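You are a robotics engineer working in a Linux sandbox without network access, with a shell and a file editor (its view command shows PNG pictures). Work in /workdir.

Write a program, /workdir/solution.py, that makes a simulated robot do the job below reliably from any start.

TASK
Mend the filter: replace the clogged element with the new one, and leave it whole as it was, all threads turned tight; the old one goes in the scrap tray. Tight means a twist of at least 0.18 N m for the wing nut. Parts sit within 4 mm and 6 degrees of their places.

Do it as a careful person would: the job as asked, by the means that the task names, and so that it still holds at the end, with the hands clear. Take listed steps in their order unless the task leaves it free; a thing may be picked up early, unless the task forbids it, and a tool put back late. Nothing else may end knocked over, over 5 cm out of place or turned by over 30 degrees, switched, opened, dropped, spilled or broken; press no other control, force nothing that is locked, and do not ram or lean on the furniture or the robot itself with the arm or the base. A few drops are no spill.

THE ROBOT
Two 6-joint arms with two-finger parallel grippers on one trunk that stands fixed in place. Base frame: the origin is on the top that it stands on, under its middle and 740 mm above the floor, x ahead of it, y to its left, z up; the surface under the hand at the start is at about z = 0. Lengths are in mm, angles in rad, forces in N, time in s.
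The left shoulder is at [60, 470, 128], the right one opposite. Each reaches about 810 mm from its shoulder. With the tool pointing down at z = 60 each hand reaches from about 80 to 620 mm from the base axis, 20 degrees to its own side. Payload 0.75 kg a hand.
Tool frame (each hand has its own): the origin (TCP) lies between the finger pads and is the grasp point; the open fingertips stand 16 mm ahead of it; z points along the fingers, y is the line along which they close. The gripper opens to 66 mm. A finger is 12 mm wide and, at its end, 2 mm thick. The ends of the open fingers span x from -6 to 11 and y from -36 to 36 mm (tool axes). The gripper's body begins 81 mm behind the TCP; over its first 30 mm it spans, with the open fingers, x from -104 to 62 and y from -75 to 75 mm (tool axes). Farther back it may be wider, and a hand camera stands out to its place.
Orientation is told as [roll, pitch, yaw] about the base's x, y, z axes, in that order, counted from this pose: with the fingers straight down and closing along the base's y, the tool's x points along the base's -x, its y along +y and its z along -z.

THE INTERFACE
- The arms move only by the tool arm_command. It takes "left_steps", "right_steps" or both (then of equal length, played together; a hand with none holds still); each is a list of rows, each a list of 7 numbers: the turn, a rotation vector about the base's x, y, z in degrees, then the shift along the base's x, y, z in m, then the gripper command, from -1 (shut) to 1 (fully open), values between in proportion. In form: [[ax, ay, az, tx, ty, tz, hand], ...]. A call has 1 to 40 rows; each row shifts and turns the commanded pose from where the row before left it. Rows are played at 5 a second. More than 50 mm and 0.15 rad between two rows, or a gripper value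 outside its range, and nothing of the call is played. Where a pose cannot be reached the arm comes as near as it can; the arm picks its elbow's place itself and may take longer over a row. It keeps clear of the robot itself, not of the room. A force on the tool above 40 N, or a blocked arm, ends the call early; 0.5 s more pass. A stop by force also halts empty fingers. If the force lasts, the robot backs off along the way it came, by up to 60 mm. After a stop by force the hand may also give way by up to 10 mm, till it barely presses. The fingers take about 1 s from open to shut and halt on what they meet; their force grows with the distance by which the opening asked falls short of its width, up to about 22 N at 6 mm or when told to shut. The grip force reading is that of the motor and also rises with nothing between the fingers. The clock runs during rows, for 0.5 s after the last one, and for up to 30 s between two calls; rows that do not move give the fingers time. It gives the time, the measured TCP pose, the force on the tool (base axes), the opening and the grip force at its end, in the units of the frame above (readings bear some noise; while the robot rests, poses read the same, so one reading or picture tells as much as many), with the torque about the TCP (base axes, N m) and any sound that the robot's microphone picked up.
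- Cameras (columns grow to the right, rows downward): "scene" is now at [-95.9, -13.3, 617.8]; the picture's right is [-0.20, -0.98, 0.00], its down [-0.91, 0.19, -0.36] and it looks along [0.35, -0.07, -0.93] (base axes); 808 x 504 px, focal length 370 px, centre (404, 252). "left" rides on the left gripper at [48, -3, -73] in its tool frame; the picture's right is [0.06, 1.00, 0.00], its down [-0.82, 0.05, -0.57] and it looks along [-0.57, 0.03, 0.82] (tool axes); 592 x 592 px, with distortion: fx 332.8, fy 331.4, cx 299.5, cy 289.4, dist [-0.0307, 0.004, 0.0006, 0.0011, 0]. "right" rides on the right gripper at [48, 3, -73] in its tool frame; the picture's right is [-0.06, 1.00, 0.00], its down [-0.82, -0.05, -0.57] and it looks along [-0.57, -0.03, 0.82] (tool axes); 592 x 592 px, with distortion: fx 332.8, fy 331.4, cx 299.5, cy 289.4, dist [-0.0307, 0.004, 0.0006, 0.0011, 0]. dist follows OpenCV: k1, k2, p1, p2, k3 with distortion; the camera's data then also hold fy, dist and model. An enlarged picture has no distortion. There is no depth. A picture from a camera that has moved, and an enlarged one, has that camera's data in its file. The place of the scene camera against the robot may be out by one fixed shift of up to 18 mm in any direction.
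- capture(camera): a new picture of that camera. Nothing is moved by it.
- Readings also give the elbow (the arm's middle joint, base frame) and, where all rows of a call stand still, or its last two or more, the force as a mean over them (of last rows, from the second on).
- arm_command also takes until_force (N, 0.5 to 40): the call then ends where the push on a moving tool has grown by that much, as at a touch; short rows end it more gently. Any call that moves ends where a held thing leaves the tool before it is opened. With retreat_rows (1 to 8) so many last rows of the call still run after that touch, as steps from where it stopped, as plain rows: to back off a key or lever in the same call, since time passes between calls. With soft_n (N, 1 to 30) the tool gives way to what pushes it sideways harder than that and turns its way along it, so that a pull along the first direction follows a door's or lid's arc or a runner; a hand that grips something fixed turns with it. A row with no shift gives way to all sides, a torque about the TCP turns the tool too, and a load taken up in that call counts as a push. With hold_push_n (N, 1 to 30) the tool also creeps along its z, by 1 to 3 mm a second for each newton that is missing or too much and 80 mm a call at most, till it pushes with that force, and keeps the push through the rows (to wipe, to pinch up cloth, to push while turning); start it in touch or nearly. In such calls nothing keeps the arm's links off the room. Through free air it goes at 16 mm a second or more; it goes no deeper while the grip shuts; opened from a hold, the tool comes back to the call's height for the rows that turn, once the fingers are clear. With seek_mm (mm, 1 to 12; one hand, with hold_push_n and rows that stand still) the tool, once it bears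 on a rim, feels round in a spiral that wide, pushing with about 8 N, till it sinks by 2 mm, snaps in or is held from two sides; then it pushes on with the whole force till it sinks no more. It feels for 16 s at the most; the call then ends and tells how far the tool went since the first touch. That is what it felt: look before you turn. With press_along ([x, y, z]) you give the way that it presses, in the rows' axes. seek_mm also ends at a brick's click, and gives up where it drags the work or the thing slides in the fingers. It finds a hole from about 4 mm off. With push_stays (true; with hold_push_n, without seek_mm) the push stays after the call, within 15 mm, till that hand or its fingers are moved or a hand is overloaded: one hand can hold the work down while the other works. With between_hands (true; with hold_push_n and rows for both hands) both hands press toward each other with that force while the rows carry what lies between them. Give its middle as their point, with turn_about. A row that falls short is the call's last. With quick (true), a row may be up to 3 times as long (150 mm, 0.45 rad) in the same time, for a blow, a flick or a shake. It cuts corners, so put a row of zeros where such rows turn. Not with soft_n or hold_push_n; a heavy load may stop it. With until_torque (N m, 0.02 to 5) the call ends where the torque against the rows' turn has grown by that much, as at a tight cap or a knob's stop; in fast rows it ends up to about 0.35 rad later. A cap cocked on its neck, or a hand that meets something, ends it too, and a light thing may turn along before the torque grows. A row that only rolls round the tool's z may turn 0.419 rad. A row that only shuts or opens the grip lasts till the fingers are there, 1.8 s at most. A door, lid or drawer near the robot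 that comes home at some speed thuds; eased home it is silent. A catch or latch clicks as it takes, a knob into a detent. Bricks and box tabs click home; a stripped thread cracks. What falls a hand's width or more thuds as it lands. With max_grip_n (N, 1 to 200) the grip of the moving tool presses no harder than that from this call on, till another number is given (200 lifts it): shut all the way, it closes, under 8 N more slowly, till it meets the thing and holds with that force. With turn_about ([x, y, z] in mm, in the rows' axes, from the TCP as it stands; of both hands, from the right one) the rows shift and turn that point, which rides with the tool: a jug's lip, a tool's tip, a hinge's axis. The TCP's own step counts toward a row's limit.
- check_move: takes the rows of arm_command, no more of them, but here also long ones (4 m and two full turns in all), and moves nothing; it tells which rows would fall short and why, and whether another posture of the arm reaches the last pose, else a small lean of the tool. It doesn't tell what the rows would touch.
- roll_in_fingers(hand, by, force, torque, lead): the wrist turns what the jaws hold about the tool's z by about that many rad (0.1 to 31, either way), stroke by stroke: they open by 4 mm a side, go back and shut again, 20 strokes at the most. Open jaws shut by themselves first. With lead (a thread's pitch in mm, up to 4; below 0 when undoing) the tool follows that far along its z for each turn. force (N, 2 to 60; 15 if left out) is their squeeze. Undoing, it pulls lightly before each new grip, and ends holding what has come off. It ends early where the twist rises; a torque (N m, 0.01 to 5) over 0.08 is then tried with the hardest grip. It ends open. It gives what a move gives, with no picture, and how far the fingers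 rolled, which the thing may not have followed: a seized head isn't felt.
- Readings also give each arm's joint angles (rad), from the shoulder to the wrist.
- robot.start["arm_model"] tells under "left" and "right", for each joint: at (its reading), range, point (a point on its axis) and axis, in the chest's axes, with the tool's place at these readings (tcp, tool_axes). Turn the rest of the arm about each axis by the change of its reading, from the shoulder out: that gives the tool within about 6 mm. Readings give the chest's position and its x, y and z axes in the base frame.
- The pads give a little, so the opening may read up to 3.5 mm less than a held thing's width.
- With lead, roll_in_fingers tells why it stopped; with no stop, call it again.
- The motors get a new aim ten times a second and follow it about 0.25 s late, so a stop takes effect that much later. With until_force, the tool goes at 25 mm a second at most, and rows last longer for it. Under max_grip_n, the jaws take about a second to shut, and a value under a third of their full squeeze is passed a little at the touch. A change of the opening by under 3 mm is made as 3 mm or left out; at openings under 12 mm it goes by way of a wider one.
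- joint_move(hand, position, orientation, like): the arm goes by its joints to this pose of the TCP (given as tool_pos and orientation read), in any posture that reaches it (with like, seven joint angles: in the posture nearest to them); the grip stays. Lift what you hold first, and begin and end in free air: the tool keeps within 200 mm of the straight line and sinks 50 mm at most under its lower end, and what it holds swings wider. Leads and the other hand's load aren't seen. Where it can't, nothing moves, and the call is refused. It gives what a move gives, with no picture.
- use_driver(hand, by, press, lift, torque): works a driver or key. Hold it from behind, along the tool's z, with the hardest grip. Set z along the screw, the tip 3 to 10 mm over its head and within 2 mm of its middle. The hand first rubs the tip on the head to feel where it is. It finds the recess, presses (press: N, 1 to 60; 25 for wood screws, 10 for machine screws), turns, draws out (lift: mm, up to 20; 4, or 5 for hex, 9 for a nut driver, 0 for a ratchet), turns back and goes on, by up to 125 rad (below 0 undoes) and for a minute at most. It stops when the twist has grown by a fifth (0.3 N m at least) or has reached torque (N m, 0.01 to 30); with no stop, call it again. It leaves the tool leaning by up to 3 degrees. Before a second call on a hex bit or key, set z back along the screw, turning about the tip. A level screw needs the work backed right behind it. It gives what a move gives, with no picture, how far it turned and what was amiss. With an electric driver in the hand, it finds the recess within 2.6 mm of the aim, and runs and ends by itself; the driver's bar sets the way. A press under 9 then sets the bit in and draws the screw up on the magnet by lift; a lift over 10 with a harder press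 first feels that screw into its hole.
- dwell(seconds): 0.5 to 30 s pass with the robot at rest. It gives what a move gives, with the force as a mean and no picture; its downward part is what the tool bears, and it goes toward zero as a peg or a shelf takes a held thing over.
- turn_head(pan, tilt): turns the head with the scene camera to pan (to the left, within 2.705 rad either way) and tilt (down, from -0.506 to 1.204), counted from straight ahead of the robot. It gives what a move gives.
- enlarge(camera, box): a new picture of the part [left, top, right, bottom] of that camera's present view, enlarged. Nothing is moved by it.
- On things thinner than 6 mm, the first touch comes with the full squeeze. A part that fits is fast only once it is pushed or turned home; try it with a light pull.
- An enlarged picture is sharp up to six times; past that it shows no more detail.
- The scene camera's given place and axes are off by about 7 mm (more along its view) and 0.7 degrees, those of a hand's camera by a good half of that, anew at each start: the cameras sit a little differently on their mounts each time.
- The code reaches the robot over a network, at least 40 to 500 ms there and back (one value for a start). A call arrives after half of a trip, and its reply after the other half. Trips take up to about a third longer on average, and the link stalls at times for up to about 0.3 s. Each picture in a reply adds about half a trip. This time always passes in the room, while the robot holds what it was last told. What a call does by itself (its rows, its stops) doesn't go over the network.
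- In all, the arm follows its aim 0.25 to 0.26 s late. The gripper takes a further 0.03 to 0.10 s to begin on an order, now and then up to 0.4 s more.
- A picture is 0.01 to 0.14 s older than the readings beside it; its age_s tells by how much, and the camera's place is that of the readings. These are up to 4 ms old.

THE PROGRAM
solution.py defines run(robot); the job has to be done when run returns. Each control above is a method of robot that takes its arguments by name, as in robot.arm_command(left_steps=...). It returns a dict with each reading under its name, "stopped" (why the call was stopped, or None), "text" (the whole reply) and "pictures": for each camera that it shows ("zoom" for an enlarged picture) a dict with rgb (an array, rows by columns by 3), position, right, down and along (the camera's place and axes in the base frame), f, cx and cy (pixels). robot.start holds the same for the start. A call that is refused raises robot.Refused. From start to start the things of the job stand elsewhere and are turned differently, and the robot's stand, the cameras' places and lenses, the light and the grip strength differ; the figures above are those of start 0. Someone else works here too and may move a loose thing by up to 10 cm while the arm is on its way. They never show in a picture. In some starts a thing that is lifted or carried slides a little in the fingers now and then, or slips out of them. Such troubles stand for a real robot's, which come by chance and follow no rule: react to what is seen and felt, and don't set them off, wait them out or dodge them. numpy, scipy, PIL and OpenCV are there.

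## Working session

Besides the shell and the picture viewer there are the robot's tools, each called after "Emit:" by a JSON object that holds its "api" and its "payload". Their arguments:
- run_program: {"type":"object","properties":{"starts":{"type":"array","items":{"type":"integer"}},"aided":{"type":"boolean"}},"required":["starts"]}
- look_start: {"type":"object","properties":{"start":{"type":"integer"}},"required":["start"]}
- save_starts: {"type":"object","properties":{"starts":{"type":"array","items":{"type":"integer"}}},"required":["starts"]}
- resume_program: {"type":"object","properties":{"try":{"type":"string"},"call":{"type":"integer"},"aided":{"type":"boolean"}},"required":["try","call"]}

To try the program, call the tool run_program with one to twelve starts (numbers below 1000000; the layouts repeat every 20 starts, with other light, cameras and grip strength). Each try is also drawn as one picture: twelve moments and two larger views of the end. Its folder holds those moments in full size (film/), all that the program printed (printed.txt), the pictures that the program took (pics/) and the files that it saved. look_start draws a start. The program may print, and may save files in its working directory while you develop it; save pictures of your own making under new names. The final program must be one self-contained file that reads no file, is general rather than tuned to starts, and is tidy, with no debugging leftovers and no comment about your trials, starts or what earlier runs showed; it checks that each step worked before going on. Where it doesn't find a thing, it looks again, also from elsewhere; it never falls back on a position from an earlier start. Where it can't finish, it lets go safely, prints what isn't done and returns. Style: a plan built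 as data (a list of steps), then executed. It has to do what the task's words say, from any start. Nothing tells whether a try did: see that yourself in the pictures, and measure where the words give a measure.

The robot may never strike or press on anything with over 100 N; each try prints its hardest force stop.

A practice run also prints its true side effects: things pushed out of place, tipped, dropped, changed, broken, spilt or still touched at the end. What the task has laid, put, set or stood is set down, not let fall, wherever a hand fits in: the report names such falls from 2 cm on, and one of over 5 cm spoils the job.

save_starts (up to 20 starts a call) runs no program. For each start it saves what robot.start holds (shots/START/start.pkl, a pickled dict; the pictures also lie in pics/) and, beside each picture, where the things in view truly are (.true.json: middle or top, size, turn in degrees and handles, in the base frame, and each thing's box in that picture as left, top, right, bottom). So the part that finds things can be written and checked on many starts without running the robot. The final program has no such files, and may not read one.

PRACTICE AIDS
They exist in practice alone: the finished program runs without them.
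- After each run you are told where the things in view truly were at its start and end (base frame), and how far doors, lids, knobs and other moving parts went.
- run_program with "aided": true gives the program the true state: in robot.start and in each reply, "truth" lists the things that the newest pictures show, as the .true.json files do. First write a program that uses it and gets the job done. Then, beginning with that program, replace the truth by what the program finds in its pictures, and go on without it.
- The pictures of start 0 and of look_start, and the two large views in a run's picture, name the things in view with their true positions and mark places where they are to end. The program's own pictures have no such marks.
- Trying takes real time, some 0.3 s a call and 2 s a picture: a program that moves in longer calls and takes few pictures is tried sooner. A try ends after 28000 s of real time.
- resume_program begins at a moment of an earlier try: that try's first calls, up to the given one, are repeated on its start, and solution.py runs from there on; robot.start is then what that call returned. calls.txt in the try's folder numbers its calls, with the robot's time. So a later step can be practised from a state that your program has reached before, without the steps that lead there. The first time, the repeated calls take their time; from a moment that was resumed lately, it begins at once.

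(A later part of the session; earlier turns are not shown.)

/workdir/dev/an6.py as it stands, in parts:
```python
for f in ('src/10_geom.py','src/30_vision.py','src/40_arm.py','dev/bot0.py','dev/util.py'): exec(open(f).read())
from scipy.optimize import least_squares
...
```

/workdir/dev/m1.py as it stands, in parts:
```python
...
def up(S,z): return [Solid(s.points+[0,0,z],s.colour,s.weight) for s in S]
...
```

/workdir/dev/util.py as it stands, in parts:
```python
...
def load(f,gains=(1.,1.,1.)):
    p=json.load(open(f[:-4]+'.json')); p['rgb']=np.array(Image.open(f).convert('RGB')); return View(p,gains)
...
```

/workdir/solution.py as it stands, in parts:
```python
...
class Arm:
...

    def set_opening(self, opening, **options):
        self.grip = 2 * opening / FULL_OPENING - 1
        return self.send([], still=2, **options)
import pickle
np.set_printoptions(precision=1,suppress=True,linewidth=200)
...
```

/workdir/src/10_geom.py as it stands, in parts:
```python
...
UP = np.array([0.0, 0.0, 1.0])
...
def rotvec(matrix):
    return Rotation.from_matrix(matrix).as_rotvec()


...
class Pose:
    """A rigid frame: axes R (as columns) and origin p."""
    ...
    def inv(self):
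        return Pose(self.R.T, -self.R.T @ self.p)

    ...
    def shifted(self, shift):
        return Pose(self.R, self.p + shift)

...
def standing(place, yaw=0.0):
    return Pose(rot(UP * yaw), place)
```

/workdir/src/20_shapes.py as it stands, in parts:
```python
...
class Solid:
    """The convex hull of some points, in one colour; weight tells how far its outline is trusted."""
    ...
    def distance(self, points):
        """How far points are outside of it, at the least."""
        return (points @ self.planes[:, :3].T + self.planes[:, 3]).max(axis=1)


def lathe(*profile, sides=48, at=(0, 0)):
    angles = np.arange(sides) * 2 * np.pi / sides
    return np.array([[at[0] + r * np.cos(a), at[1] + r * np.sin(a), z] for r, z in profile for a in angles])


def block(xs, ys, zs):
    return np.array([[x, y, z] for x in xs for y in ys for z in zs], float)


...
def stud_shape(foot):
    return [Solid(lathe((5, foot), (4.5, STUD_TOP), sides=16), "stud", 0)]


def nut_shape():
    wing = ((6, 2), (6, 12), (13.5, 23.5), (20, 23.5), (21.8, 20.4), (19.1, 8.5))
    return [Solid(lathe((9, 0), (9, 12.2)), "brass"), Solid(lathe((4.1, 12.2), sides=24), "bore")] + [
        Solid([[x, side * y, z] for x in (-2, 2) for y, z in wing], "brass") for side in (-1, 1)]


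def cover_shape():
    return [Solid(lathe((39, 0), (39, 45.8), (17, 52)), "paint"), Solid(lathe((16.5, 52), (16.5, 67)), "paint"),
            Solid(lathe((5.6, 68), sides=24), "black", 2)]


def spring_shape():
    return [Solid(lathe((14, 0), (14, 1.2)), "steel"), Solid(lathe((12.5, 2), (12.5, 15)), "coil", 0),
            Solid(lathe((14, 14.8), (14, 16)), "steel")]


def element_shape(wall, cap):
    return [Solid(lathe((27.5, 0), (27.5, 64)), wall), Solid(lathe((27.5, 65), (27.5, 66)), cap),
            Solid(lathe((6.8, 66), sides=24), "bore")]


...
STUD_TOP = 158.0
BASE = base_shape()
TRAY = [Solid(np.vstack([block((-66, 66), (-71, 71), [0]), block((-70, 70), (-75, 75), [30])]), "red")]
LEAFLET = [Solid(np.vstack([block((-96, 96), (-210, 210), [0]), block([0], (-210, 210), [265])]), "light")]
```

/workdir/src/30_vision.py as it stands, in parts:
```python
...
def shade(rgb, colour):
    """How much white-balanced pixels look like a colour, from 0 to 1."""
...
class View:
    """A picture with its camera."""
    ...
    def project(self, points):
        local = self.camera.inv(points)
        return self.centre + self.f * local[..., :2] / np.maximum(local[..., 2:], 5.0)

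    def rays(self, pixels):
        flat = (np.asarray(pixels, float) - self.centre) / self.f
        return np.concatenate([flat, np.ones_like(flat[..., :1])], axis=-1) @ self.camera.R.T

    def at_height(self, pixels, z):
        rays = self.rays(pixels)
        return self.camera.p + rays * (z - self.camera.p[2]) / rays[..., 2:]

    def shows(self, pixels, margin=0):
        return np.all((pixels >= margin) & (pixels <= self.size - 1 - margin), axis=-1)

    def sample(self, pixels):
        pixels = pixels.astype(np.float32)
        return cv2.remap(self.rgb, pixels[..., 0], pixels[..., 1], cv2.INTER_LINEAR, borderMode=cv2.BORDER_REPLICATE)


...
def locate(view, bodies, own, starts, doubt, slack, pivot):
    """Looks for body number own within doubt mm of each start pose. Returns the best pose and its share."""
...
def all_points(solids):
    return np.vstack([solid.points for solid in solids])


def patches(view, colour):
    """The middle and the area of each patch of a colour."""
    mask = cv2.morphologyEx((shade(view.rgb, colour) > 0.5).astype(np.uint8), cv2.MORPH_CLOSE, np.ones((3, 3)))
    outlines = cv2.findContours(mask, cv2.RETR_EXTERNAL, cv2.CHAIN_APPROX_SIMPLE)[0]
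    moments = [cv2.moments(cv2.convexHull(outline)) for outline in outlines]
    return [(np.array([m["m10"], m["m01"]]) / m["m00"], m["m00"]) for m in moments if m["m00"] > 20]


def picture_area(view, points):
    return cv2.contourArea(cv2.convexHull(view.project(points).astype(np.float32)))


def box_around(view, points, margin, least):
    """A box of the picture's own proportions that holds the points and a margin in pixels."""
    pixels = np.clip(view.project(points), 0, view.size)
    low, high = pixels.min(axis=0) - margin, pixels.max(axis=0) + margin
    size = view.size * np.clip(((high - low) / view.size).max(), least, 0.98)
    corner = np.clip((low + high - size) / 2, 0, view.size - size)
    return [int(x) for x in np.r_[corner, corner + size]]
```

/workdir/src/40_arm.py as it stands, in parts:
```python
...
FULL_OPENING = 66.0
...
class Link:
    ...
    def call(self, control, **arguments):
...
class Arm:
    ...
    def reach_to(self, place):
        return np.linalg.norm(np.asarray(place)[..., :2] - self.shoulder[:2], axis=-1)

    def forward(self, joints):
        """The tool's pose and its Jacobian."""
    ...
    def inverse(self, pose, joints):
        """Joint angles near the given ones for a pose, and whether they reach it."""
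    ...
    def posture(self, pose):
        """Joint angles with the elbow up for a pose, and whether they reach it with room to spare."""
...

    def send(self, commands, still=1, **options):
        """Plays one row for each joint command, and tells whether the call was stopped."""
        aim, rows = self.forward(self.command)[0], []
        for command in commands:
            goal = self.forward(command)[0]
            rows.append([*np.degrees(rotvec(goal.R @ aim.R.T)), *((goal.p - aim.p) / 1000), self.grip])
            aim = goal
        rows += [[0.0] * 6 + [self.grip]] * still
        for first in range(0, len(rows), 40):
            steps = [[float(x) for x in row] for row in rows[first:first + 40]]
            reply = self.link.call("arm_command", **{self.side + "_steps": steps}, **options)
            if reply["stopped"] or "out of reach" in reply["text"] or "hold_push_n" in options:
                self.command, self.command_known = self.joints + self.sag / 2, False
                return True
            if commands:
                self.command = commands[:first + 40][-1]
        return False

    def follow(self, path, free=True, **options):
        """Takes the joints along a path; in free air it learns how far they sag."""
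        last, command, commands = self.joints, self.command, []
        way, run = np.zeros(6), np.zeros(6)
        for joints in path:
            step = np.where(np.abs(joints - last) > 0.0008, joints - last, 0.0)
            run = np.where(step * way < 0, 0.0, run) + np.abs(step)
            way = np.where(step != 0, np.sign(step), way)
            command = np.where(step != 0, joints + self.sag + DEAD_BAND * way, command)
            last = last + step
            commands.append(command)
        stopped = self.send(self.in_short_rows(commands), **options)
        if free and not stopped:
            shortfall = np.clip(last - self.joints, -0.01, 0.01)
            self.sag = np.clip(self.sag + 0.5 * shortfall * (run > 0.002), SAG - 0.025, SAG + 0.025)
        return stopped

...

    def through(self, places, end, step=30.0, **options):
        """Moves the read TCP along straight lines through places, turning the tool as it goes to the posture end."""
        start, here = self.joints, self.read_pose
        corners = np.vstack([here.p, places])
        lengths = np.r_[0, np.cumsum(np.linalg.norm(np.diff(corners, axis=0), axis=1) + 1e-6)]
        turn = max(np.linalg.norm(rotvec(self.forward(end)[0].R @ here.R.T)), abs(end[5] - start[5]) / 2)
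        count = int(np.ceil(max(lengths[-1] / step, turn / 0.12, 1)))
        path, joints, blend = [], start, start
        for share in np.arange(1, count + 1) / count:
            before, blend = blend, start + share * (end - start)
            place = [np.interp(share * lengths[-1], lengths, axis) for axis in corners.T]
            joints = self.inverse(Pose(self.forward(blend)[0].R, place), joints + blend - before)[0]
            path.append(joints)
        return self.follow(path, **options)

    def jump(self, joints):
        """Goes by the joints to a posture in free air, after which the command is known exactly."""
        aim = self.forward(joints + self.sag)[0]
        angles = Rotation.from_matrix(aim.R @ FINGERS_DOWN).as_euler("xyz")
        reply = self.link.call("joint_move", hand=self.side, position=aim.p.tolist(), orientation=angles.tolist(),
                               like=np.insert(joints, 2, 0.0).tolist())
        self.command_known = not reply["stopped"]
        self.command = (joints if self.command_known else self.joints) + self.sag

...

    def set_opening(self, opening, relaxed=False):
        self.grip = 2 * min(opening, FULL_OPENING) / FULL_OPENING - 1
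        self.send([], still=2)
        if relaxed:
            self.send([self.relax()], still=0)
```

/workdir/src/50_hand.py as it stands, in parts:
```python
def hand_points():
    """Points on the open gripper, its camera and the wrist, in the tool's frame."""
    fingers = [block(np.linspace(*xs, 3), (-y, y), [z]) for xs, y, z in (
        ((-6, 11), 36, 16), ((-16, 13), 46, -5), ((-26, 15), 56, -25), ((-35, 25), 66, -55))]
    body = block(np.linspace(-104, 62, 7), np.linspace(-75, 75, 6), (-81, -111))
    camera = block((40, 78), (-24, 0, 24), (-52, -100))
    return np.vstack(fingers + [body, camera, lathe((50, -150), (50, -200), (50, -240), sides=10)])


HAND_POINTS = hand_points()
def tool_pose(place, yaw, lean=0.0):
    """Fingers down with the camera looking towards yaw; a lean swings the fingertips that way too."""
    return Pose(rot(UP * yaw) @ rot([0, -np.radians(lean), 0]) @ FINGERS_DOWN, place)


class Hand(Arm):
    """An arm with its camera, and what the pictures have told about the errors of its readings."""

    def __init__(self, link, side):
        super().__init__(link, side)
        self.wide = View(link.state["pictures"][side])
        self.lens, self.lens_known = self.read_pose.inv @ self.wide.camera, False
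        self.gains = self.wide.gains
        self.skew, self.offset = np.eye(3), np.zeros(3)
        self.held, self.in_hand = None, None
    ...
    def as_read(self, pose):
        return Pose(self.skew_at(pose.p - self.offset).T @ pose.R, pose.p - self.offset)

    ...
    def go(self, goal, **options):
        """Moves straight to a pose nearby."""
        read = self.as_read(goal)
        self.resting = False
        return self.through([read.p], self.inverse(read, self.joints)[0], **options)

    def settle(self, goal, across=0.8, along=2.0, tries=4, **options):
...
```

View /tmp/a.png

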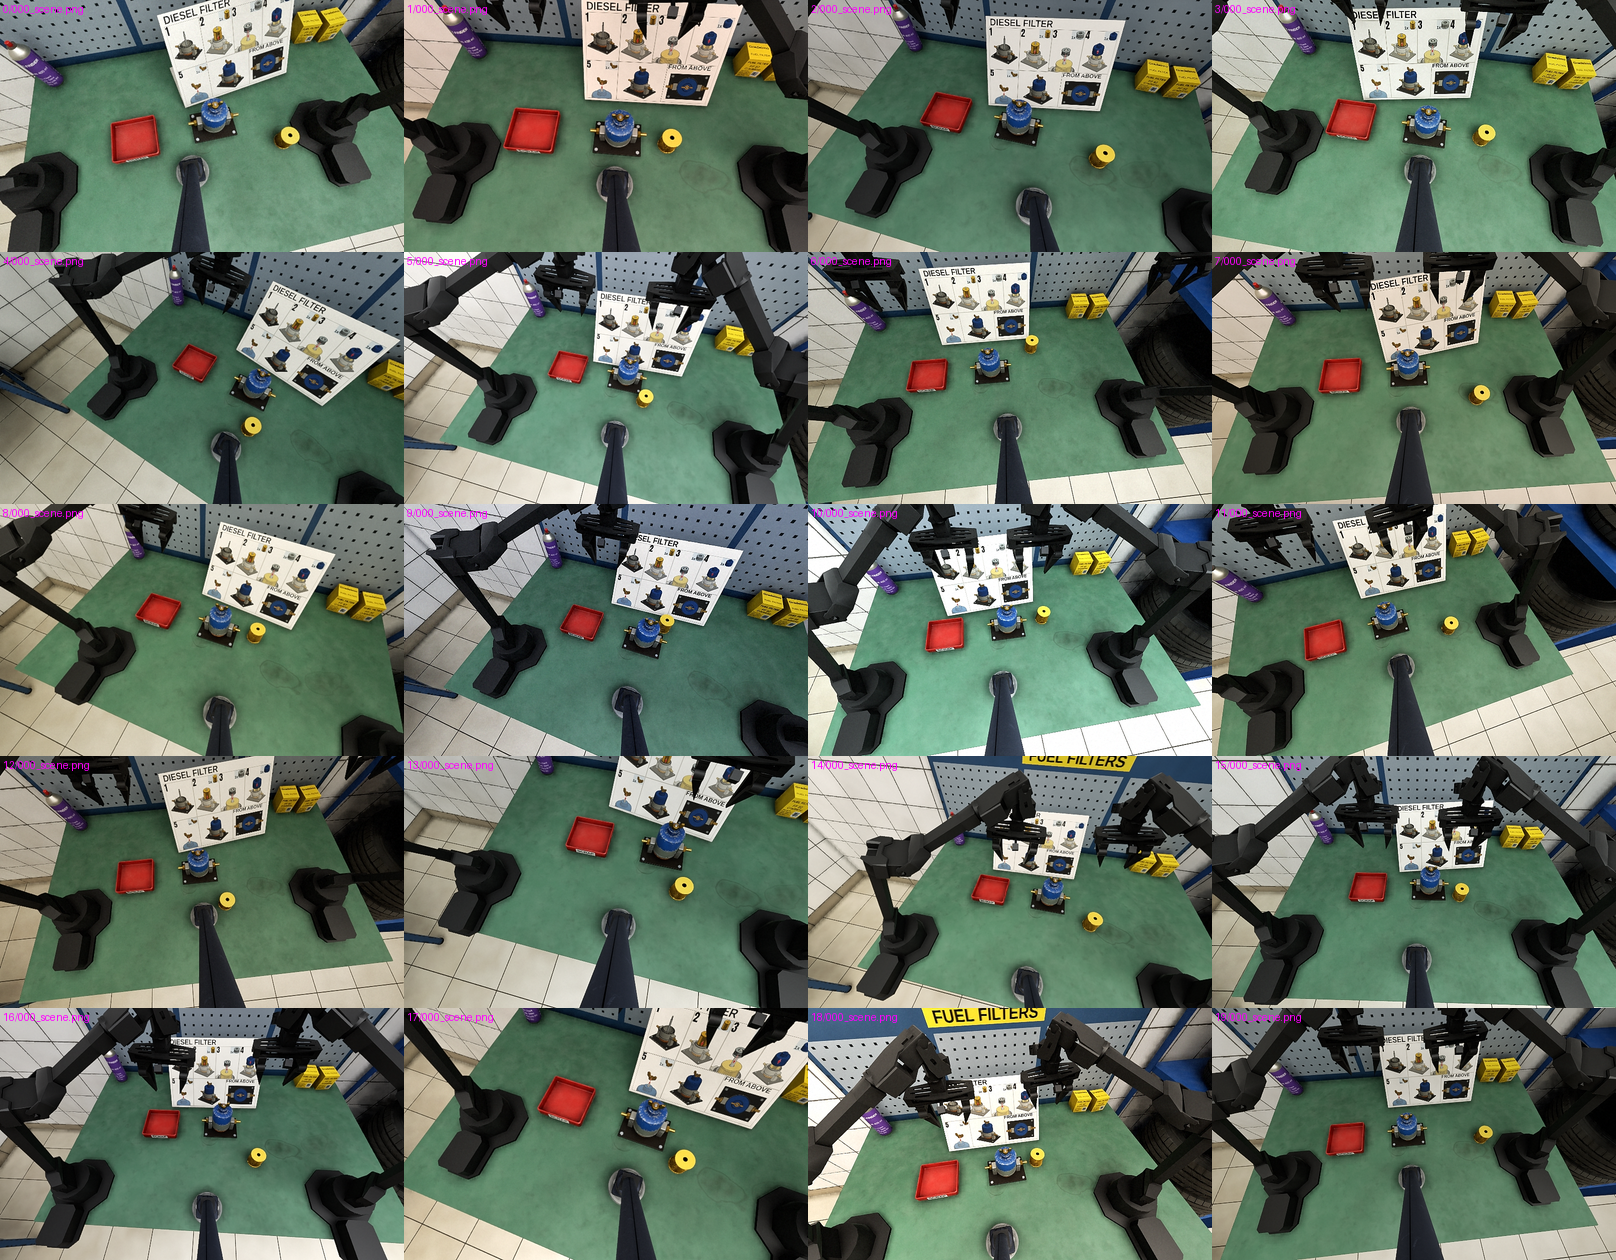

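```bash
cd /workdir && python3 - <<'E'
import pickle,glob,json
for run in ('012_start7','013_start7'):
    L=pickle.load(open(f'runs/{run}/log.pkl','rb'))
    for i,r in enumerate(L):
        if r.get('stopped') and r['name']=='arm_command':
            print(run,r['n'],r['stopped']); print(r['text']); print('rows',len(list(r['args'].values())[0]));print()
print({tuple(t['size']) for s in range(20) for t in json.load(open(glob.glob(f'shots/{s}/pics/*scene.true.json')[0]))['things'] if 'leaf' in t['name']})
E
cat runs/013_start7/printed.txt | tail -60
```

```text
012_start7 7 stopped in row 14 (right hand): the force on the tool changed by as much as was asked; the commanded pose now lies on the row's line, as far along as the tool got
t: 141.5
left_tool_pos: [251.1, 399.3, 318.7]
left_orientation: [-0.004, -0.011, -0.002]
left_contact_force: [-0.1, 0.1, 0.6]
left_moment: [0.0, -0.02, 0.01]
left_opening: 65.9
left_gripper_force: 0.1
left_joint angles: [0.354, -0.469, 0.0, 1.716, 0.0, 1.885, 0.353]
left_elbow: [-17.9, 498.9, 422.0]
right_tool_pos: [166.3, -163.0, 27.6]
right_orientation: [0.007, -0.018, 0.033]
right_contact_force: [0.2, 0.2, 1.8]
right_moment: [-0.04, 0.05, 0.03]
right_opening: 43.7
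right_gripper_force: 33.2
right_joint angles: [1.246, 0.11, 0.0, 2.157, -0.017, 0.862, 1.223]
right_elbow: [88.9, -382.0, 420.1]
right joints allow a turn about the tool's z of: [1.745, -4.189]
chest position: [-0.1, -0.0, 128.0]
chest axes: [[1.0, 0.0, 0.0], [0.0, 1.0, 0.0], [0.0, 0.0, 1.0]]
head pan, tilt: [-0.049, 1.141]
stopped in row 14 (right hand): the force on the tool changed by as much as was asked; the commanded pose now lies on the row's line, as far along as the tool got
rows 18

012_start7 31 stopped in row 13 (right hand): the force on the tool changed by as much as was asked; the commanded pose now lies on the row's line, as far along as the tool got
t: 170.9
left_tool_pos: [251.1, 399.3, 318.7]
left_orientation: [-0.004, -0.011, -0.002]
left_contact_force: [-0.2, -0.3, 0.7]
left_moment: [0.0, -0.03, 0.02]
left_opening: 65.9
left_gripper_force: 0.1
left_joint angles: [0.354, -0.469, 0.0, 1.716, 0.0, 1.885, 0.351]
left_elbow: [-17.9, 498.9, 422.0]
right_tool_pos: [204.0, -276.8, 71.8]
right_orientation: [0.01, -0.017, 0.03]
right_contact_force: [-1.1, -0.6, -1.8]
right_moment: [0.14, -0.09, 0.0]
right_opening: 32.3
right_gripper_force: 33.1
right_joint angles: [0.935, -0.246, 0.0, 2.388, -0.009, 0.983, 0.909]
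right_elbow: [51.0, -482.0, 433.8]
right joints allow a turn about the tool's z of: [2.094, -3.84]
chest position: [-0.1, -0.0, 128.0]
chest axes: [[1.0, 0.0, 0.0], [0.0, 1.0, 0.0], [0.0, 0.0, 1.0]]
head pan, tilt: [-0.049, 1.141]
stopped in row 13 (right hand): the force on the tool changed by as much as was asked; the commanded pose now lies on the row's line, as far along as the tool got
rows 17

013_start7 19 stopped in row 14 (right hand): the force on the tool changed by as much as was asked; the commanded pose now lies on the row's line, as far along as the tool got
t: 215.4
left_tool_pos: [251.1, 399.4, 318.6]
left_orientation: [-0.003, -0.01, -0.002]
left_contact_force: [0.5, -0.5, -0.2]
left_moment: [0.01, 0.0, 0.01]
left_opening: 65.9
left_gripper_force: 0.0
left_joint angles: [0.354, -0.469, 0.0, 1.716, 0.0, 1.885, 0.351]
left_elbow: [-18.0, 498.9, 422.1]
right_tool_pos: [127.1, -132.6, 19.7]
right_orientation: [0.009, -0.014, 0.028]
right_contact_force: [-0.4, -1.7, -0.5]
right_moment: [0.08, -0.01, -0.04]
right_opening: 27.1
right_gripper_force: 32.4
right_joint angles: [1.382, 0.18, 0.0, 2.091, -0.016, 0.859, 1.363]
right_elbow: [81.0, -360.0, 413.0]
right joints allow a turn about the tool's z of: [1.571, -4.363]
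chest position: [-0.1, -0.0, 128.0]
chest axes: [[1.0, 0.0, 0.0], [0.0, 1.0, 0.0], [0.0, 0.0, 1.0]]
head pan, tilt: [-0.049, 1.141]
stopped in row 14 (right hand): the force on the tool changed by as much as was asked; the commanded pose now lies on the row's line, as far along as the tool got
rows 17

013_start7 54 stopped in row 18 (left hand): the force on the tool changed by as much as was asked; the commanded pose now lies on the row's line, as far along as the tool got
t: 263.0
left_tool_pos: [205.3, 274.6, 60.8]
left_orientation: [0.023, -0.414, -0.95]
left_contact_force: [0.7, -1.8, -1.0]
left_moment: [-0.07, -0.08, 0.04]
left_opening: 55.2
left_gripper_force: 16.1
left_joint angles: [0.949, -0.449, 0.0, 2.665, -0.045, 0.511, 0.04]
left_elbow: [15.8, 532.0, 423.9]
right_tool_pos: [197.6, -420.8, 335.0]
right_orientation: [0.005, -0.016, -0.004]
right_contact_force: [0.5, 1.2, 0.4]
right_moment: [-0.02, -0.01, -0.06]
right_opening: 65.9
right_gripper_force: 0.0
right_joint angles: [0.344, -0.628, 0.0, 1.754, 0.0, 1.998, 0.347]
right_elbow: [-59.9, -513.0, 405.9]
left joints allow a turn about the tool's z of: [2.967, -2.967]
chest position: [-0.1, -0.0, 128.0]
chest axes: [[1.0, 0.0, 0.0], [0.0, 1.0, 0.0], [0.0, 0.0, 1.0]]
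head pan, tilt: [-0.049, 1.141]
stopped in row 18 (left hand): the force on the tool changed by as much as was asked; the commanded pose now lies on the row's line, as far along as the tool got
rows 22

{(420.0, 193.0, 265.0)}
41 l [200.1  -1.3  98.4] yaw -74 F [ 3.7 -7.4 -0.3] M [-0.02, -0.04, -0.07] o 65.9 0.1 lead [  3 -29   2   5  -7   3] sag [ -1 -14  -8   3  -7  -3] t 238.8
43 l [197.5  -1.6  98.4] yaw -73 F [ 3.3 -8.3 -5.6] M [0.0, -0.08, 0.11] o 58.2 16.6 lead [ -3 -25  -7  10   4 -10] sag [ -1 -14  -8   3  -7  -3] t 245.6
45 l [199.9   1.3 128. ] yaw -73 F [-0.7 -1.1 -4.7] M [-0.12, -0.05, 0.02] o 55.2 16.9 lead [ -4 -25 -26   0   3  -7] sag [  0 -13 -13   1  -2  -2] t 247.8
    {'name': 'new element', 'centre': [81.0, -256.0, 33.0], 'size': [55.0, 55.0, 66.0], 'yaw': 36.0, 'tilt': 0, 'foot_top_z': [0.0, 66.0]}
    {'name': 'hold-down spring', 'centre': [132.0, -139.0, 8.0], 'size': [28.0, 28.0, 16.0], 'yaw': -91.0, 'tilt': 0, 'foot_top_z': [0.0, 16.0]}
    {'name': 'filter cover', 'centre': [206.0, -282.0, 34.0], 'size': [78.0, 78.0, 68.0], 'yaw': -90.0, 'tilt': 0, 'foot_top_z': [0.0, 68.0]}
    {'name': 'wing nut', 'centre': [169.0, -169.0, 12.0], 'size': [45.0, 18.0, 24.0], 'yaw': 89.0, 'tilt': 0, 'foot_top_z': [0.0, 24.0]}
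    {'name': 'clogged element', 'centre': [199.0, 1.0, 103.0], 'size': [55.0, 55.0, 66.0], 'yaw': -88.0, 'tilt': 0, 'foot_top_z': [69.0, 136.0]}
    {'name': 'scrap tray', 'top': [200.0, 270.0, 4.0], 'size': [134.0, 124.0], 'yaw': -90.0}
    {'name': 'scrap tray', 'centre': [200.0, 270.0, 15.0], 'size': [150.0, 140.0, 30.0], 'yaw': -90.0, 'tilt': 0, 'foot_top_z': [0.0, 30.0]}
47 l [200.6  -0.5 169.8] yaw -73 F [ 1.  -0.1 -4. ] M [-0.09, 0.01, 0.06] o 55.2 16.1 lead [  7 -32 -12  -2 -11  -7] sag [  0 -16  -8   0  -7  -2] t 250.4
    {'name': 'new element', 'centre': [81.0, -256.0, 33.0], 'size': [55.0, 55.0, 66.0], 'yaw': 36.0, 'tilt': 0, 'foot_top_z': [0.0, 66.0]}
    {'name': 'hold-down spring', 'centre': [132.0, -139.0, 8.0], 'size': [28.0, 28.0, 16.0], 'yaw': -91.0, 'tilt': 0, 'foot_top_z': [0.0, 16.0]}
    {'name': 'filter cover', 'centre': [206.0, -282.0, 34.0], 'size': [78.0, 78.0, 68.0], 'yaw': -90.0, 'tilt': 0, 'foot_top_z': [0.0, 68.0]}
    {'name': 'wing nut', 'centre': [169.0, -169.0, 12.0], 'size': [45.0, 18.0, 24.0], 'yaw': 89.0, 'tilt': 0, 'foot_top_z': [0.0, 24.0]}
    {'name': 'clogged element', 'centre': [199.0, 0.0, 144.0], 'size': [55.0, 55.0, 66.0], 'yaw': -88.0, 'tilt': 0, 'foot_top_z': [111.0, 178.0]}
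    {'name': 'scrap tray', 'top': [200.0, 270.0, 4.0], 'size': [134.0, 124.0], 'yaw': -90.0}
    {'name': 'scrap tray', 'centre': [200.0, 270.0, 15.0], 'size': [150.0, 140.0, 30.0], 'yaw': -90.0, 'tilt': 0, 'foot_top_z': [0.0, 30.0]}
49 l [199.3  -0.2 225.7] yaw -74 F [ 1.7 -0.4 -3.7] M [-0.04, 0.03, 0.0] o 55.2 16.2 lead [  3 -30 -22   2   0  -7] sag [  0 -17 -11   0  -4  -2] t 253.4
    {'name': 'new element', 'centre': [81.0, -256.0, 33.0], 'size': [55.0, 55.0, 66.0], 'yaw': 36.0, 'tilt': 0, 'foot_top_z': [0.0, 66.0]}
    {'name': 'hold-down spring', 'centre': [132.0, -139.0, 8.0], 'size': [28.0, 28.0, 16.0], 'yaw': -91.0, 'tilt': 0, 'foot_top_z': [0.0, 16.0]}
    {'name': 'filter cover', 'centre': [206.0, -282.0, 34.0], 'size': [78.0, 78.0, 68.0], 'yaw': -90.0, 'tilt': 0, 'foot_top_z': [0.0, 68.0]}
    {'name': 'wing nut', 'centre': [169.0, -169.0, 12.0], 'size': [45.0, 18.0, 24.0], 'yaw': 89.0, 'tilt': 0, 'foot_top_z': [0.0, 24.0]}
    {'name': 'clogged element', 'centre': [198.0, 0.0, 201.0], 'size': [55.0, 55.0, 66.0], 'yaw': -89.0, 'tilt': 0, 'foot_top_z': [167.0, 234.0]}
    {'name': 'scrap tray', 'top': [200.0, 270.0, 4.0], 'size': [134.0, 124.0], 'yaw': -90.0}
    {'name': 'scrap tray', 'centre': [200.0, 270.0, 15.0], 'size': [150.0, 140.0, 30.0], 'yaw': -90.0, 'tilt': 0, 'foot_top_z': [0.0, 30.0]}
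    {'name': 'new element', 'centre': [81.0, -256.0, 33.0], 'size': [55.0, 55.0, 66.0], 'yaw': 36.0, 'tilt': 0, 'foot_top_z': [0.0, 66.0]}
    {'name': 'hold-down spring', 'centre': [132.0, -139.0, 8.0], 'size': [28.0, 28.0, 16.0], 'yaw': -91.0, 'tilt': 0, 'foot_top_z': [0.0, 16.0]}
    {'name': 'filter cover', 'centre': [206.0, -282.0, 34.0], 'size': [78.0, 78.0, 68.0], 'yaw': -90.0, 'tilt': 0, 'foot_top_z': [0.0, 68.0]}
    {'name': 'wing nut', 'centre': [169.0, -169.0, 12.0], 'size': [45.0, 18.0, 24.0], 'yaw': 89.0, 'tilt': 0, 'foot_top_z': [0.0, 24.0]}
    {'name': 'clogged element', 'centre': [201.0, 273.0, 83.0], 'size': [55.0, 55.0, 66.0], 'yaw': -70.0, 'tilt': 1, 'foot_top_z': [49.0, 116.0]}
    {'name': 'scrap tray', 'top': [200.0, 270.0, 4.0], 'size': [134.0, 124.0], 'yaw': -90.0}
    {'name': 'scrap tray', 'centre': [200.0, 270.0, 15.0], 'size': [150.0, 140.0, 30.0], 'yaw': -90.0, 'tilt': 0, 'foot_top_z': [0.0, 30.0]}
54 stopped stopped in row 18 (left hand): the force on the tool changed by as much as was asked; the commanded pose now lies on the row's line, as far along as the tool got
54 l [200.6 269.2  61.6] yaw -54 F [ 0.7 -1.8 -1. ] M [-0.07, -0.08, 0.04] o 55.2 16.1 lead [  2 -13  -9   1  -7  -2] sag [  2 -13  -9   1  -7  -2] t 263.0
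    {'name': 'new element', 'centre': [81.0, -256.0, 33.0], 'size': [55.0, 55.0, 66.0], 'yaw': 36.0, 'tilt': 0, 'foot_top_z': [0.0, 66.0]}
    {'name': 'hold-down spring', 'centre': [132.0, -139.0, 8.0], 'size': [28.0, 28.0, 16.0], 'yaw': -91.0, 'tilt': 0, 'foot_top_z': [0.0, 16.0]}
    {'name': 'filter cover', 'centre': [206.0, -282.0, 34.0], 'size': [78.0, 78.0, 68.0], 'yaw': -90.0, 'tilt': 0, 'foot_top_z': [0.0, 68.0]}
    {'name': 'wing nut', 'centre': [169.0, -169.0, 12.0], 'size': [45.0, 18.0, 24.0], 'yaw': 89.0, 'tilt': 0, 'foot_top_z': [0.0, 24.0]}
    {'name': 'clogged element', 'centre': [201.0, 270.0, 37.0], 'size': [55.0, 55.0, 66.0], 'yaw': -70.0, 'tilt': 0, 'foot_top_z': [4.0, 70.0]}
    {'name': 'scrap tray', 'top': [200.0, 270.0, 4.0], 'size': [134.0, 124.0], 'yaw': -90.0}
    {'name': 'scrap tray', 'centre': [200.0, 270.0, 15.0], 'size': [150.0, 140.0, 30.0], 'yaw': -90.0, 'tilt': 0, 'foot_top_z': [0.0, 30.0]}
    {'name': 'new element', 'centre': [81.0, -256.0, 33.0], 'size': [55.0, 55.0, 66.0], 'yaw': 36.0, 'tilt': 0, 'foot_top_z': [0.0, 66.0]}
    {'name': 'hold-down spring', 'centre': [132.0, -139.0, 8.0], 'size': [28.0, 28.0, 16.0], 'yaw': -91.0, 'tilt': 0, 'foot_top_z': [0.0, 16.0]}
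    {'name': 'filter cover', 'centre': [206.0, -282.0, 34.0], 'size': [78.0, 78.0, 68.0], 'yaw': -90.0, 'tilt': 0, 'foot_top_z': [0.0, 68.0]}
    {'name': 'wing nut', 'centre': [169.0, -169.0, 12.0], 'size': [45.0, 18.0, 24.0], 'yaw': 89.0, 'tilt': 0, 'foot_top_z': [0.0, 24.0]}
    {'name': 'clogged element', 'centre': [201.0, 270.0, 37.0], 'size': [55.0, 55.0, 66.0], 'yaw': -70.0, 'tilt': 0, 'foot_top_z': [4.0, 70.0]}
    {'name': 'scrap tray', 'top': [200.0, 270.0, 4.0], 'size': [134.0, 124.0], 'yaw': -90.0}
    {'name': 'scrap tray', 'centre': [200.0, 270.0, 15.0], 'size': [150.0, 140.0, 30.0], 'yaw': -90.0, 'tilt': 0, 'foot_top_z': [0.0, 30.0]}
65 loc [0. 0.] 0.85 0.94 fix [-0.69, 0.92, -1.84] [ 3.5 -5.9 -2.1] at [ -0.1   0.2 216.9] tilt [ 0.2 -0.4]
67 loc [-4.  4.] 0.8 0.96 fix [-1.68, 1.51, -1.84] [ 4.1 -5.1 -2.3] at [  3.2   1.9 191.9] tilt [-0.7 -0.9]
69 loc [-8.  4.] 0.77 0.94 fix [-0.44, 0.33, -2.09] [ 2.5 -6.3 -3.2] at [ 30.7 -41.7 179.2] tilt [1.4 1.6]
71 loc [0. 2.] 0.74 0.93 fix [-0.93, 1.23, -1.99] [ 4.4 -5.7 -1.9] at [-36.1 -28.1 200.3] tilt [-1.1 -0.5]
    {'name': 'new element', 'centre': [81.0, -256.0, 33.0], 'size': [55.0, 55.0, 66.0], 'yaw': 36.0, 'tilt': 0, 'foot_top_z': [0.0, 66.0]}
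    {'name': 'hold-down spring', 'centre': [132.0, -139.0, 8.0], 'size': [28.0, 28.0, 16.0], 'yaw': -91.0, 'tilt': 0, 'foot_top_z': [0.0, 16.0]}
    {'name': 'filter cover', 'centre': [206.0, -282.0, 34.0], 'size': [78.0, 78.0, 68.0], 'yaw': -90.0, 'tilt': 0, 'foot_top_z': [0.0, 68.0]}
    {'name': 'wing nut', 'centre': [169.0, -169.0, 12.0], 'size': [45.0, 18.0, 24.0], 'yaw': 89.0, 'tilt': 0, 'foot_top_z': [0.0, 24.0]}
    {'name': 'clogged element', 'centre': [201.0, 270.0, 37.0], 'size': [55.0, 55.0, 66.0], 'yaw': -70.0, 'tilt': 0, 'foot_top_z': [4.0, 70.0]}
    {'name': 'scrap tray', 'top': [200.0, 270.0, 4.0], 'size': [134.0, 124.0], 'yaw': -90.0}
    {'name': 'scrap tray', 'centre': [200.0, 270.0, 15.0], 'size': [150.0, 140.0, 30.0], 'yaw': -90.0, 'tilt': 0, 'foot_top_z': [0.0, 30.0]}
```

```bash
cd /workdir && python3 - <<'E'
import re
s=open('src/40_arm.py').read()
a=s.index('    def send(self'); b=s.index('    def follow(self')
s=s[:a]+'''    def send(self, commands, still=1, **options):
        """Plays one row for each joint command, and tells whether the call was stopped."""
        commands = [self.command] + list(commands)
        commands += commands[-1:] * still
        aims = [self.forward(command)[0] for command in commands]
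        rows = [[float(x) for x in (*np.degrees(rotvec(b.R @ a.R.T)), *((b.p - a.p) / 1000), self.grip)]
                for a, b in zip(aims, aims[1:])]
        for first in range(0, len(rows), 40):
            reply = self.link.call("arm_command", **{self.side + "_steps": rows[first:first + 40]}, **options)
            self.command = commands[:first + 41][-1]
            if reply["stopped"] or "out of reach" in reply["text"] or "hold_push_n" in options:
                self.command, self.command_known = self.joints + self.sag / 2, False
                if "on the row's line" in (reply["stopped"] or ""):
                    here = self.forward(self.command)[0].p
                    self.command = commands[np.argmin([np.linalg.norm(aim.p - here) for aim in aims])]
                return True
        return False

'''+s[b:]
a=s.index('    def through(self'); b=s.index('    def jump(self')
s=s[:a]+'''    def through(self, postures, step=30.0, **options):
        """Moves the TCP along straight lines from posture to posture."""
        path, start = [], self.joints
        for end in postures:
            a, b = self.forward(start)[0], self.forward(end)[0]
            turn = max(np.linalg.norm(rotvec(b.R @ a.R.T)), abs(end[5] - start[5]) / 2)
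            count = int(np.ceil(max(np.linalg.norm(b.p - a.p) / step, turn / 0.12, 1)))
            for share in np.arange(1, count + 1) / count:
                blend = start + share * (end - start)
                path.append(self.inverse(Pose(self.forward(blend)[0].R, a.p + share * (b.p - a.p)), blend)[0])
            start = end
        return self.follow(path, **options)

'''+s[b:]
a=s.index('    def set_opening(self')
s=s[:a]+'''    def set_opening(self, opening, **options):
        self.grip = 2 * min(opening, FULL_OPENING) / FULL_OPENING - 1
        self.send([], still=2, **options)
'''
open('src/40_arm.py','w').write(s)

s=open('src/50_hand.py').read()
s=s.replace('''        read = self.as_read(goal)
        self.resting = False
        return self.through([read.p], self.inverse(read, self.joints)[0], **options)
''','''        return self.through([self.inverse(self.as_read(goal), self.joints)[0]], **options)
''')
s=s.replace('''    body = block(np.linspace(-104, 62, 7), np.linspace(-75, 75, 6), (-81, -111))
    camera = block((40, 78), (-24, 0, 24), (-52, -100))
''','''    body = block(np.linspace(-104, 62, 11), np.linspace(-75, 75, 10), (-81, -111))
    camera = block((44, 61, 78), (-24, -8, 8, 24), (-56, -100))
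''')
open('src/50_hand.py','w').write(s)
E
cat > src/60_bench.py <<'E'


# ---------------------------------------------------------------- the bench

HEAD_POSES = ((0.0, 1.0), (-0.55, 1.1), (0.55, 1.1))
GOOD_SHARE = 0.55
SMALL_LEANS = (0, 7, 14)
ALL_LEANS = (0, -7, 7, -14, 14, -21, 21, -28, 28)
SEAT_TOLERANCE = 2.5


@dataclass(eq=False)
class Part:
    name: str
    shape: list
    colour: str
    radius: float
    height: float
    seat: float
    grip_height: float
    width: float
    hollow: float = 0.0
    winged: bool = False
    place: str = "filter"
    pose: Pose = None

    @property
    def middle(self):
        return UP * self.height / 2

    @property
    def seated(self):
        return self.place == "filter" and abs(self.pose.p[2] - self.seat) < SEAT_TOLERANCE

    @property
    def yaws(self):
        return np.radians(np.arange(0, 180, 15)) if self.winged else [0.0]

    @property
    def envelope(self):
        return lathe((self.radius, 0), (self.radius, self.height), sides=12)


def job_parts():
    """From the bottom of the filter up. seat, grip_height and hollow (where its bore begins) count from its foot."""
    return {part.name: part for part in (
        Part("clogged element", element_shape("black", "brown"), "brown", 27.5, 66, 40, 62, 55.2),
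        Part("new element", element_shape("yellow", "cream"), "yellow", 27.5, 66, 40, 62, 55.2, place="table"),
        Part("spring", spring_shape(), "steel", 14, 16, 106, 18.5, 27.1),
        Part("cover", cover_shape(), "blue", 39, 68, 76, 70, 32.5, hollow=50),
        Part("wing nut", nut_shape(), "brass", 22, 24, 144, 18.5, 17.2, winged=True))}


def placed(solids, pose, weight=1.0):
    return [Solid(pose(solid.points), solid.colour, solid.weight * weight) for solid in solids]


def likely_places(view, shape, colour):
    """Places on the table where a patch of the colour has about the size of the shape, the likeliest first."""
    points, found = all_points(shape), []
    for pixel, area in patches(view, colour):
        place = view.at_height(pixel, points[:, 2].mean()) * [1, 1, 0]
        if view.rays(pixel)[2] < -0.2 and -150 < place[0] < 750 and abs(place[1]) < 600:
            ratio = area / picture_area(view, points + place)
            if 0.15 < ratio < 2.2:
                found.append((abs(np.log(ratio / 0.85)), place))
    return [place for _, place in sorted(found, key=lambda entry: entry[0])]


class Bench:
    """What stands where, as last seen, and the ways to get at it."""

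    def __init__(self, link, hands):
        self.link, self.hands, self.parts = link, hands, job_parts()
        self.filter = self.tray = self.leaflet = self.overview = None
        self.head, self.scene_shift, self.gains = None, np.zeros(3), (1.0, 1.0, 1.0)
        self.taken_spots = []

    def scene_view(self, box=None):
        if box is None:
            picture = self.link.call("capture", camera="scene")["pictures"]["scene"]
        else:
            picture = self.link.call("enlarge", camera="scene", box=box)["pictures"]["zoom"]
        view = View(picture, self.gains)
        view.camera, self.gains = view.camera.shifted(self.scene_shift), view.gains
        return view

    def search_scene(self, shape, colour, yaws, marked=None):
        """Looks for a shape on the table with the head's camera, from one head pose after another."""
        points = all_points(shape)
        middle = points.mean(axis=0) * UP
        for head in HEAD_POSES:
            if head != self.head:
                self.link.call("turn_head", pan=head[0], tilt=head[1])
                self.head = head
            wide = self.scene_view()
            if head == HEAD_POSES[0]:
                self.overview = wide
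            for place in [place for place in likely_places(wide, marked or shape, colour) if self.is_open(place)][:4]:
                view = self.scene_view(box_around(wide, points + place, 24, 0.2))
                bodies, own = self.among_others(view, shape, standing(place))
                pose, share = locate(view, bodies, own, [standing(place, yaw) for yaw in yaws], 35,
                                     [20, 20, 12, 0.7, 0.7, 10], middle)
                if share > GOOD_SHARE:
                    return pose
        return None

    def is_open(self, place):
        """Whether a loose thing can stand there, as neither the filter nor the leaflet does."""
        if self.filter is not None and np.all(np.abs(self.filter.inv(place)[:2]) < (55, 75)):
            return False
        return self.leaflet is None or not np.all(np.abs(self.leaflet.inv(place)[:2] - (300, 0)) < (390, 215))

    def filter_shape(self, without=None):
        """The base with what sits on it; only the base and a seated cover are sure enough to measure by."""
        solids, top = list(BASE), 83.0
        for part in self.parts.values():
            if part.place == "filter" and part is not without:
                solids += placed(part.shape, self.filter.inv @ part.pose, 0.5 * (part.name == "cover" and part.seated))
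                top = part.pose.p[2] + part.height
        return solids + (stud_shape(top) if top < STUD_TOP else [])

    def among_others(self, view, shape, pose):
        """A body with those that may hide it, from far to near, and its number."""
        bodies = [(shape, pose)] + [(part.shape, part.pose) for part in self.parts.values()
                                    if part.place == "table" and part.pose is not None and part.shape is not shape]
        if self.filter is not None:
            bodies.append((self.filter_shape(), self.filter))
        bodies.sort(key=lambda body: -np.linalg.norm((body[1].p - view.camera.p)[:2]))
        return bodies, [solids is shape for solids, _ in bodies].index(True)

    def obstacles(self, hand, part):
        """Envelopes of all that a hand has to keep clear of while it holds a part."""
        clouds = [self.filter(block((-55, 55), (-82, 82), (0, 66))), self.filter(lathe((41, 0), (41, 77), sides=12)),
                  self.filter(lathe((7, 0), (7, STUD_TOP), sides=8)), self.tray(all_points(TRAY)),
                  MAST + hand.offset, ARM_FOOT + hand.shoulder * [1, 1, 0] + hand.offset]
        clouds += [other.pose(other.envelope) for other in self.parts.values()
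                   if other is not part and other.pose is not None and other.place != "hand"
                   and not (other.place == "filter" and part.place == "filter")]
        if self.leaflet is not None:
            clouds.append(self.leaflet(LEAFLET_FRAME))
        return [Solid(cloud) for cloud in clouds]

    def hold_at(self, hand, part, foot, lean, any_yaw=False):
        """The best pose of the tool for a part whose foot is at a pose: (cost, pose), or None."""
        grip = foot.p + UP * (part.grip_height + 0.12 * abs(lean))
        over_stud = np.linalg.norm((foot.p - self.filter.p)[:2]) < 20
        lifted = UP * (STUD_TOP + 14 - foot.p[2] if over_stud else 80)
        if hand.reach_to(grip) > 580 + 4 * abs(lean):
            return None
        yaws = foot.yaw + np.pi / 2 + np.array([0, np.pi]) if part.winged and not any_yaw else np.arange(24) * np.pi / 12
        obstacles, best = self.obstacles(hand, part), None
        for yaw in yaws:
            pose = tool_pose(grip, yaw, lean)
            points = pose(HAND_POINTS[HAND_POINTS[:, 2] < -20])
            room = min(obstacle.distance(points).min() for obstacle in obstacles)
            cost = abs(lean) + max(0.0, 30 - room) ** 2 / 15
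            if room < 4 or (best and cost >= best[0]):
                continue
            for goal in (pose.shifted(lifted), pose):
                joints, reached = hand.posture(hand.as_read(goal))
                cost += abs(joints[5]) + 30 * max(0.0, 0.8 - joints[2]) if reached else np.inf
            if cost < (best[0] if best else np.inf):
                best = (cost, pose)
        return best

    def route(self, part, start, end, leans):
        """The hand and the lean that take a part from one pose of its foot to another: (hand, lean), or None."""
        best = (np.inf, None)
        for lean in leans:
            for hand in self.hands:
                if 2 * abs(lean) < best[0]:
                    there = self.hold_at(hand, part, end, lean, any_yaw=True)
                    here = there and self.hold_at(hand, part, start, lean)
                    if here and here[0] + there[0] < best[0]:
                        best = (here[0] + there[0], (hand, lean))
        return best[1]

    def seat_of(self, part):
        return self.filter.shifted(UP * part.seat)

    def free_spots(self, part):
        """Bare places on the table for a part, the handiest first."""
        spots = block(np.arange(40, 520, 20), np.arange(-440, 441, 20), [0])
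        keep = (np.linalg.norm(spots - self.filter.p, axis=1) > 150) & (np.linalg.norm(spots, axis=1) > 150)
        keep &= np.linalg.norm(spots - self.tray.p, axis=1) > 130 + part.radius
        for place in self.taken_spots + [other.pose.p for other in self.parts.values()
                                         if other.place == "table" and other.pose is not None]:
            keep &= np.linalg.norm(spots - place, axis=1) > 110
        if self.leaflet is not None:
            keep &= Solid(self.leaflet(LEAFLET_FRAME)).distance(spots + UP) > 70
        reach = np.min([hand.reach_to(spots) for hand in self.hands], axis=0)
        spots = spots[keep & (reach > 220)]
        pixels = self.overview.project(spots[:, None] + lathe((part.radius + 25, 0), (part.radius, 0), (8, 0), sides=16))
        bare = np.all(self.overview.shows(pixels) & (shade(self.overview.sample(pixels), "green") > 0.3), axis=1)
        worker = min(self.hands, key=lambda hand: hand.reach_to(self.filter.p))
        cost = np.linalg.norm(spots - self.filter.p, axis=1) + np.maximum(0, worker.reach_to(spots) - 400)
        return [standing(spot) for spot in spots[bare][np.argsort(cost[bare])]]
E
python3 - <<'E'
s=open('/workdir/src/20_shapes.py').read()
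a=s.index('LEAFLET = [')
s=s[:a]+'''LEAFLET = [Solid(np.vstack([block((-96, -93), (-210, 210), [0]), block((-3, 0), (-210, 210), [265])]), "light")]
LEAFLET_FRAME = np.vstack([LEAFLET[0].points, block([96], (-210, 210), [0])])
MAST = np.vstack([lathe((30, 0), sides=8), lathe((30, 570), sides=8, at=(-120, 0))])
ARM_FOOT = lathe((80, 0), (60, 190), sides=12)
'''
open('/workdir/src/20_shapes.py','w').write(s)
E
python3 - <<'E'
import pickle
st=pickle.load(open('/workdir/shots/0/start.pkl','rb'))
print(st['text'][-1500:])
E
cd /workdir; ls runs/013_start7/film; 
```

```text
t: 0.0
left_tool_pos: [300.7, 469.1, 352.7]
left_orientation: [0.002, 0.017, 0.0]
left_contact_force: [-0.3, 0.0, 0.9]
left_moment: [0.01, -0.01, 0.03]
left_opening: 65.9
left_gripper_force: 0.1
left_joint angles: [0.005, -0.297, 0.0, 1.456, -0.002, 2.0, 0.002]
left_elbow: [29.2, 469.9, 432.0]
right_tool_pos: [281.5, -309.9, 358.4]
right_orientation: [-0.01, 0.014, 0.003]
right_contact_force: [0.7, 1.4, -0.1]
right_moment: [-0.03, -0.02, 0.01]
right_opening: 65.9
right_gripper_force: 0.1
right_joint angles: [0.627, -0.185, 0.0, 1.33, 0.0, 2.014, 0.623]
right_elbow: [62.8, -467.9, 434.1]
chest position: [-0.2, -0.1, 128.0]
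chest axes: [[1.0, 0.0, 0.0], [0.0, 1.0, 0.0], [0.0, 0.0, 1.0]]
head pan, tilt: [-0.206, 1.201]
00_132s.png
01_142s.png
02_157s.png
03_167s.png
04_179s.png
05_191s.png
06_215s.png
07_229s.png
08_245s.png
09_259s.png
10_286s.png
11_296s.png
```

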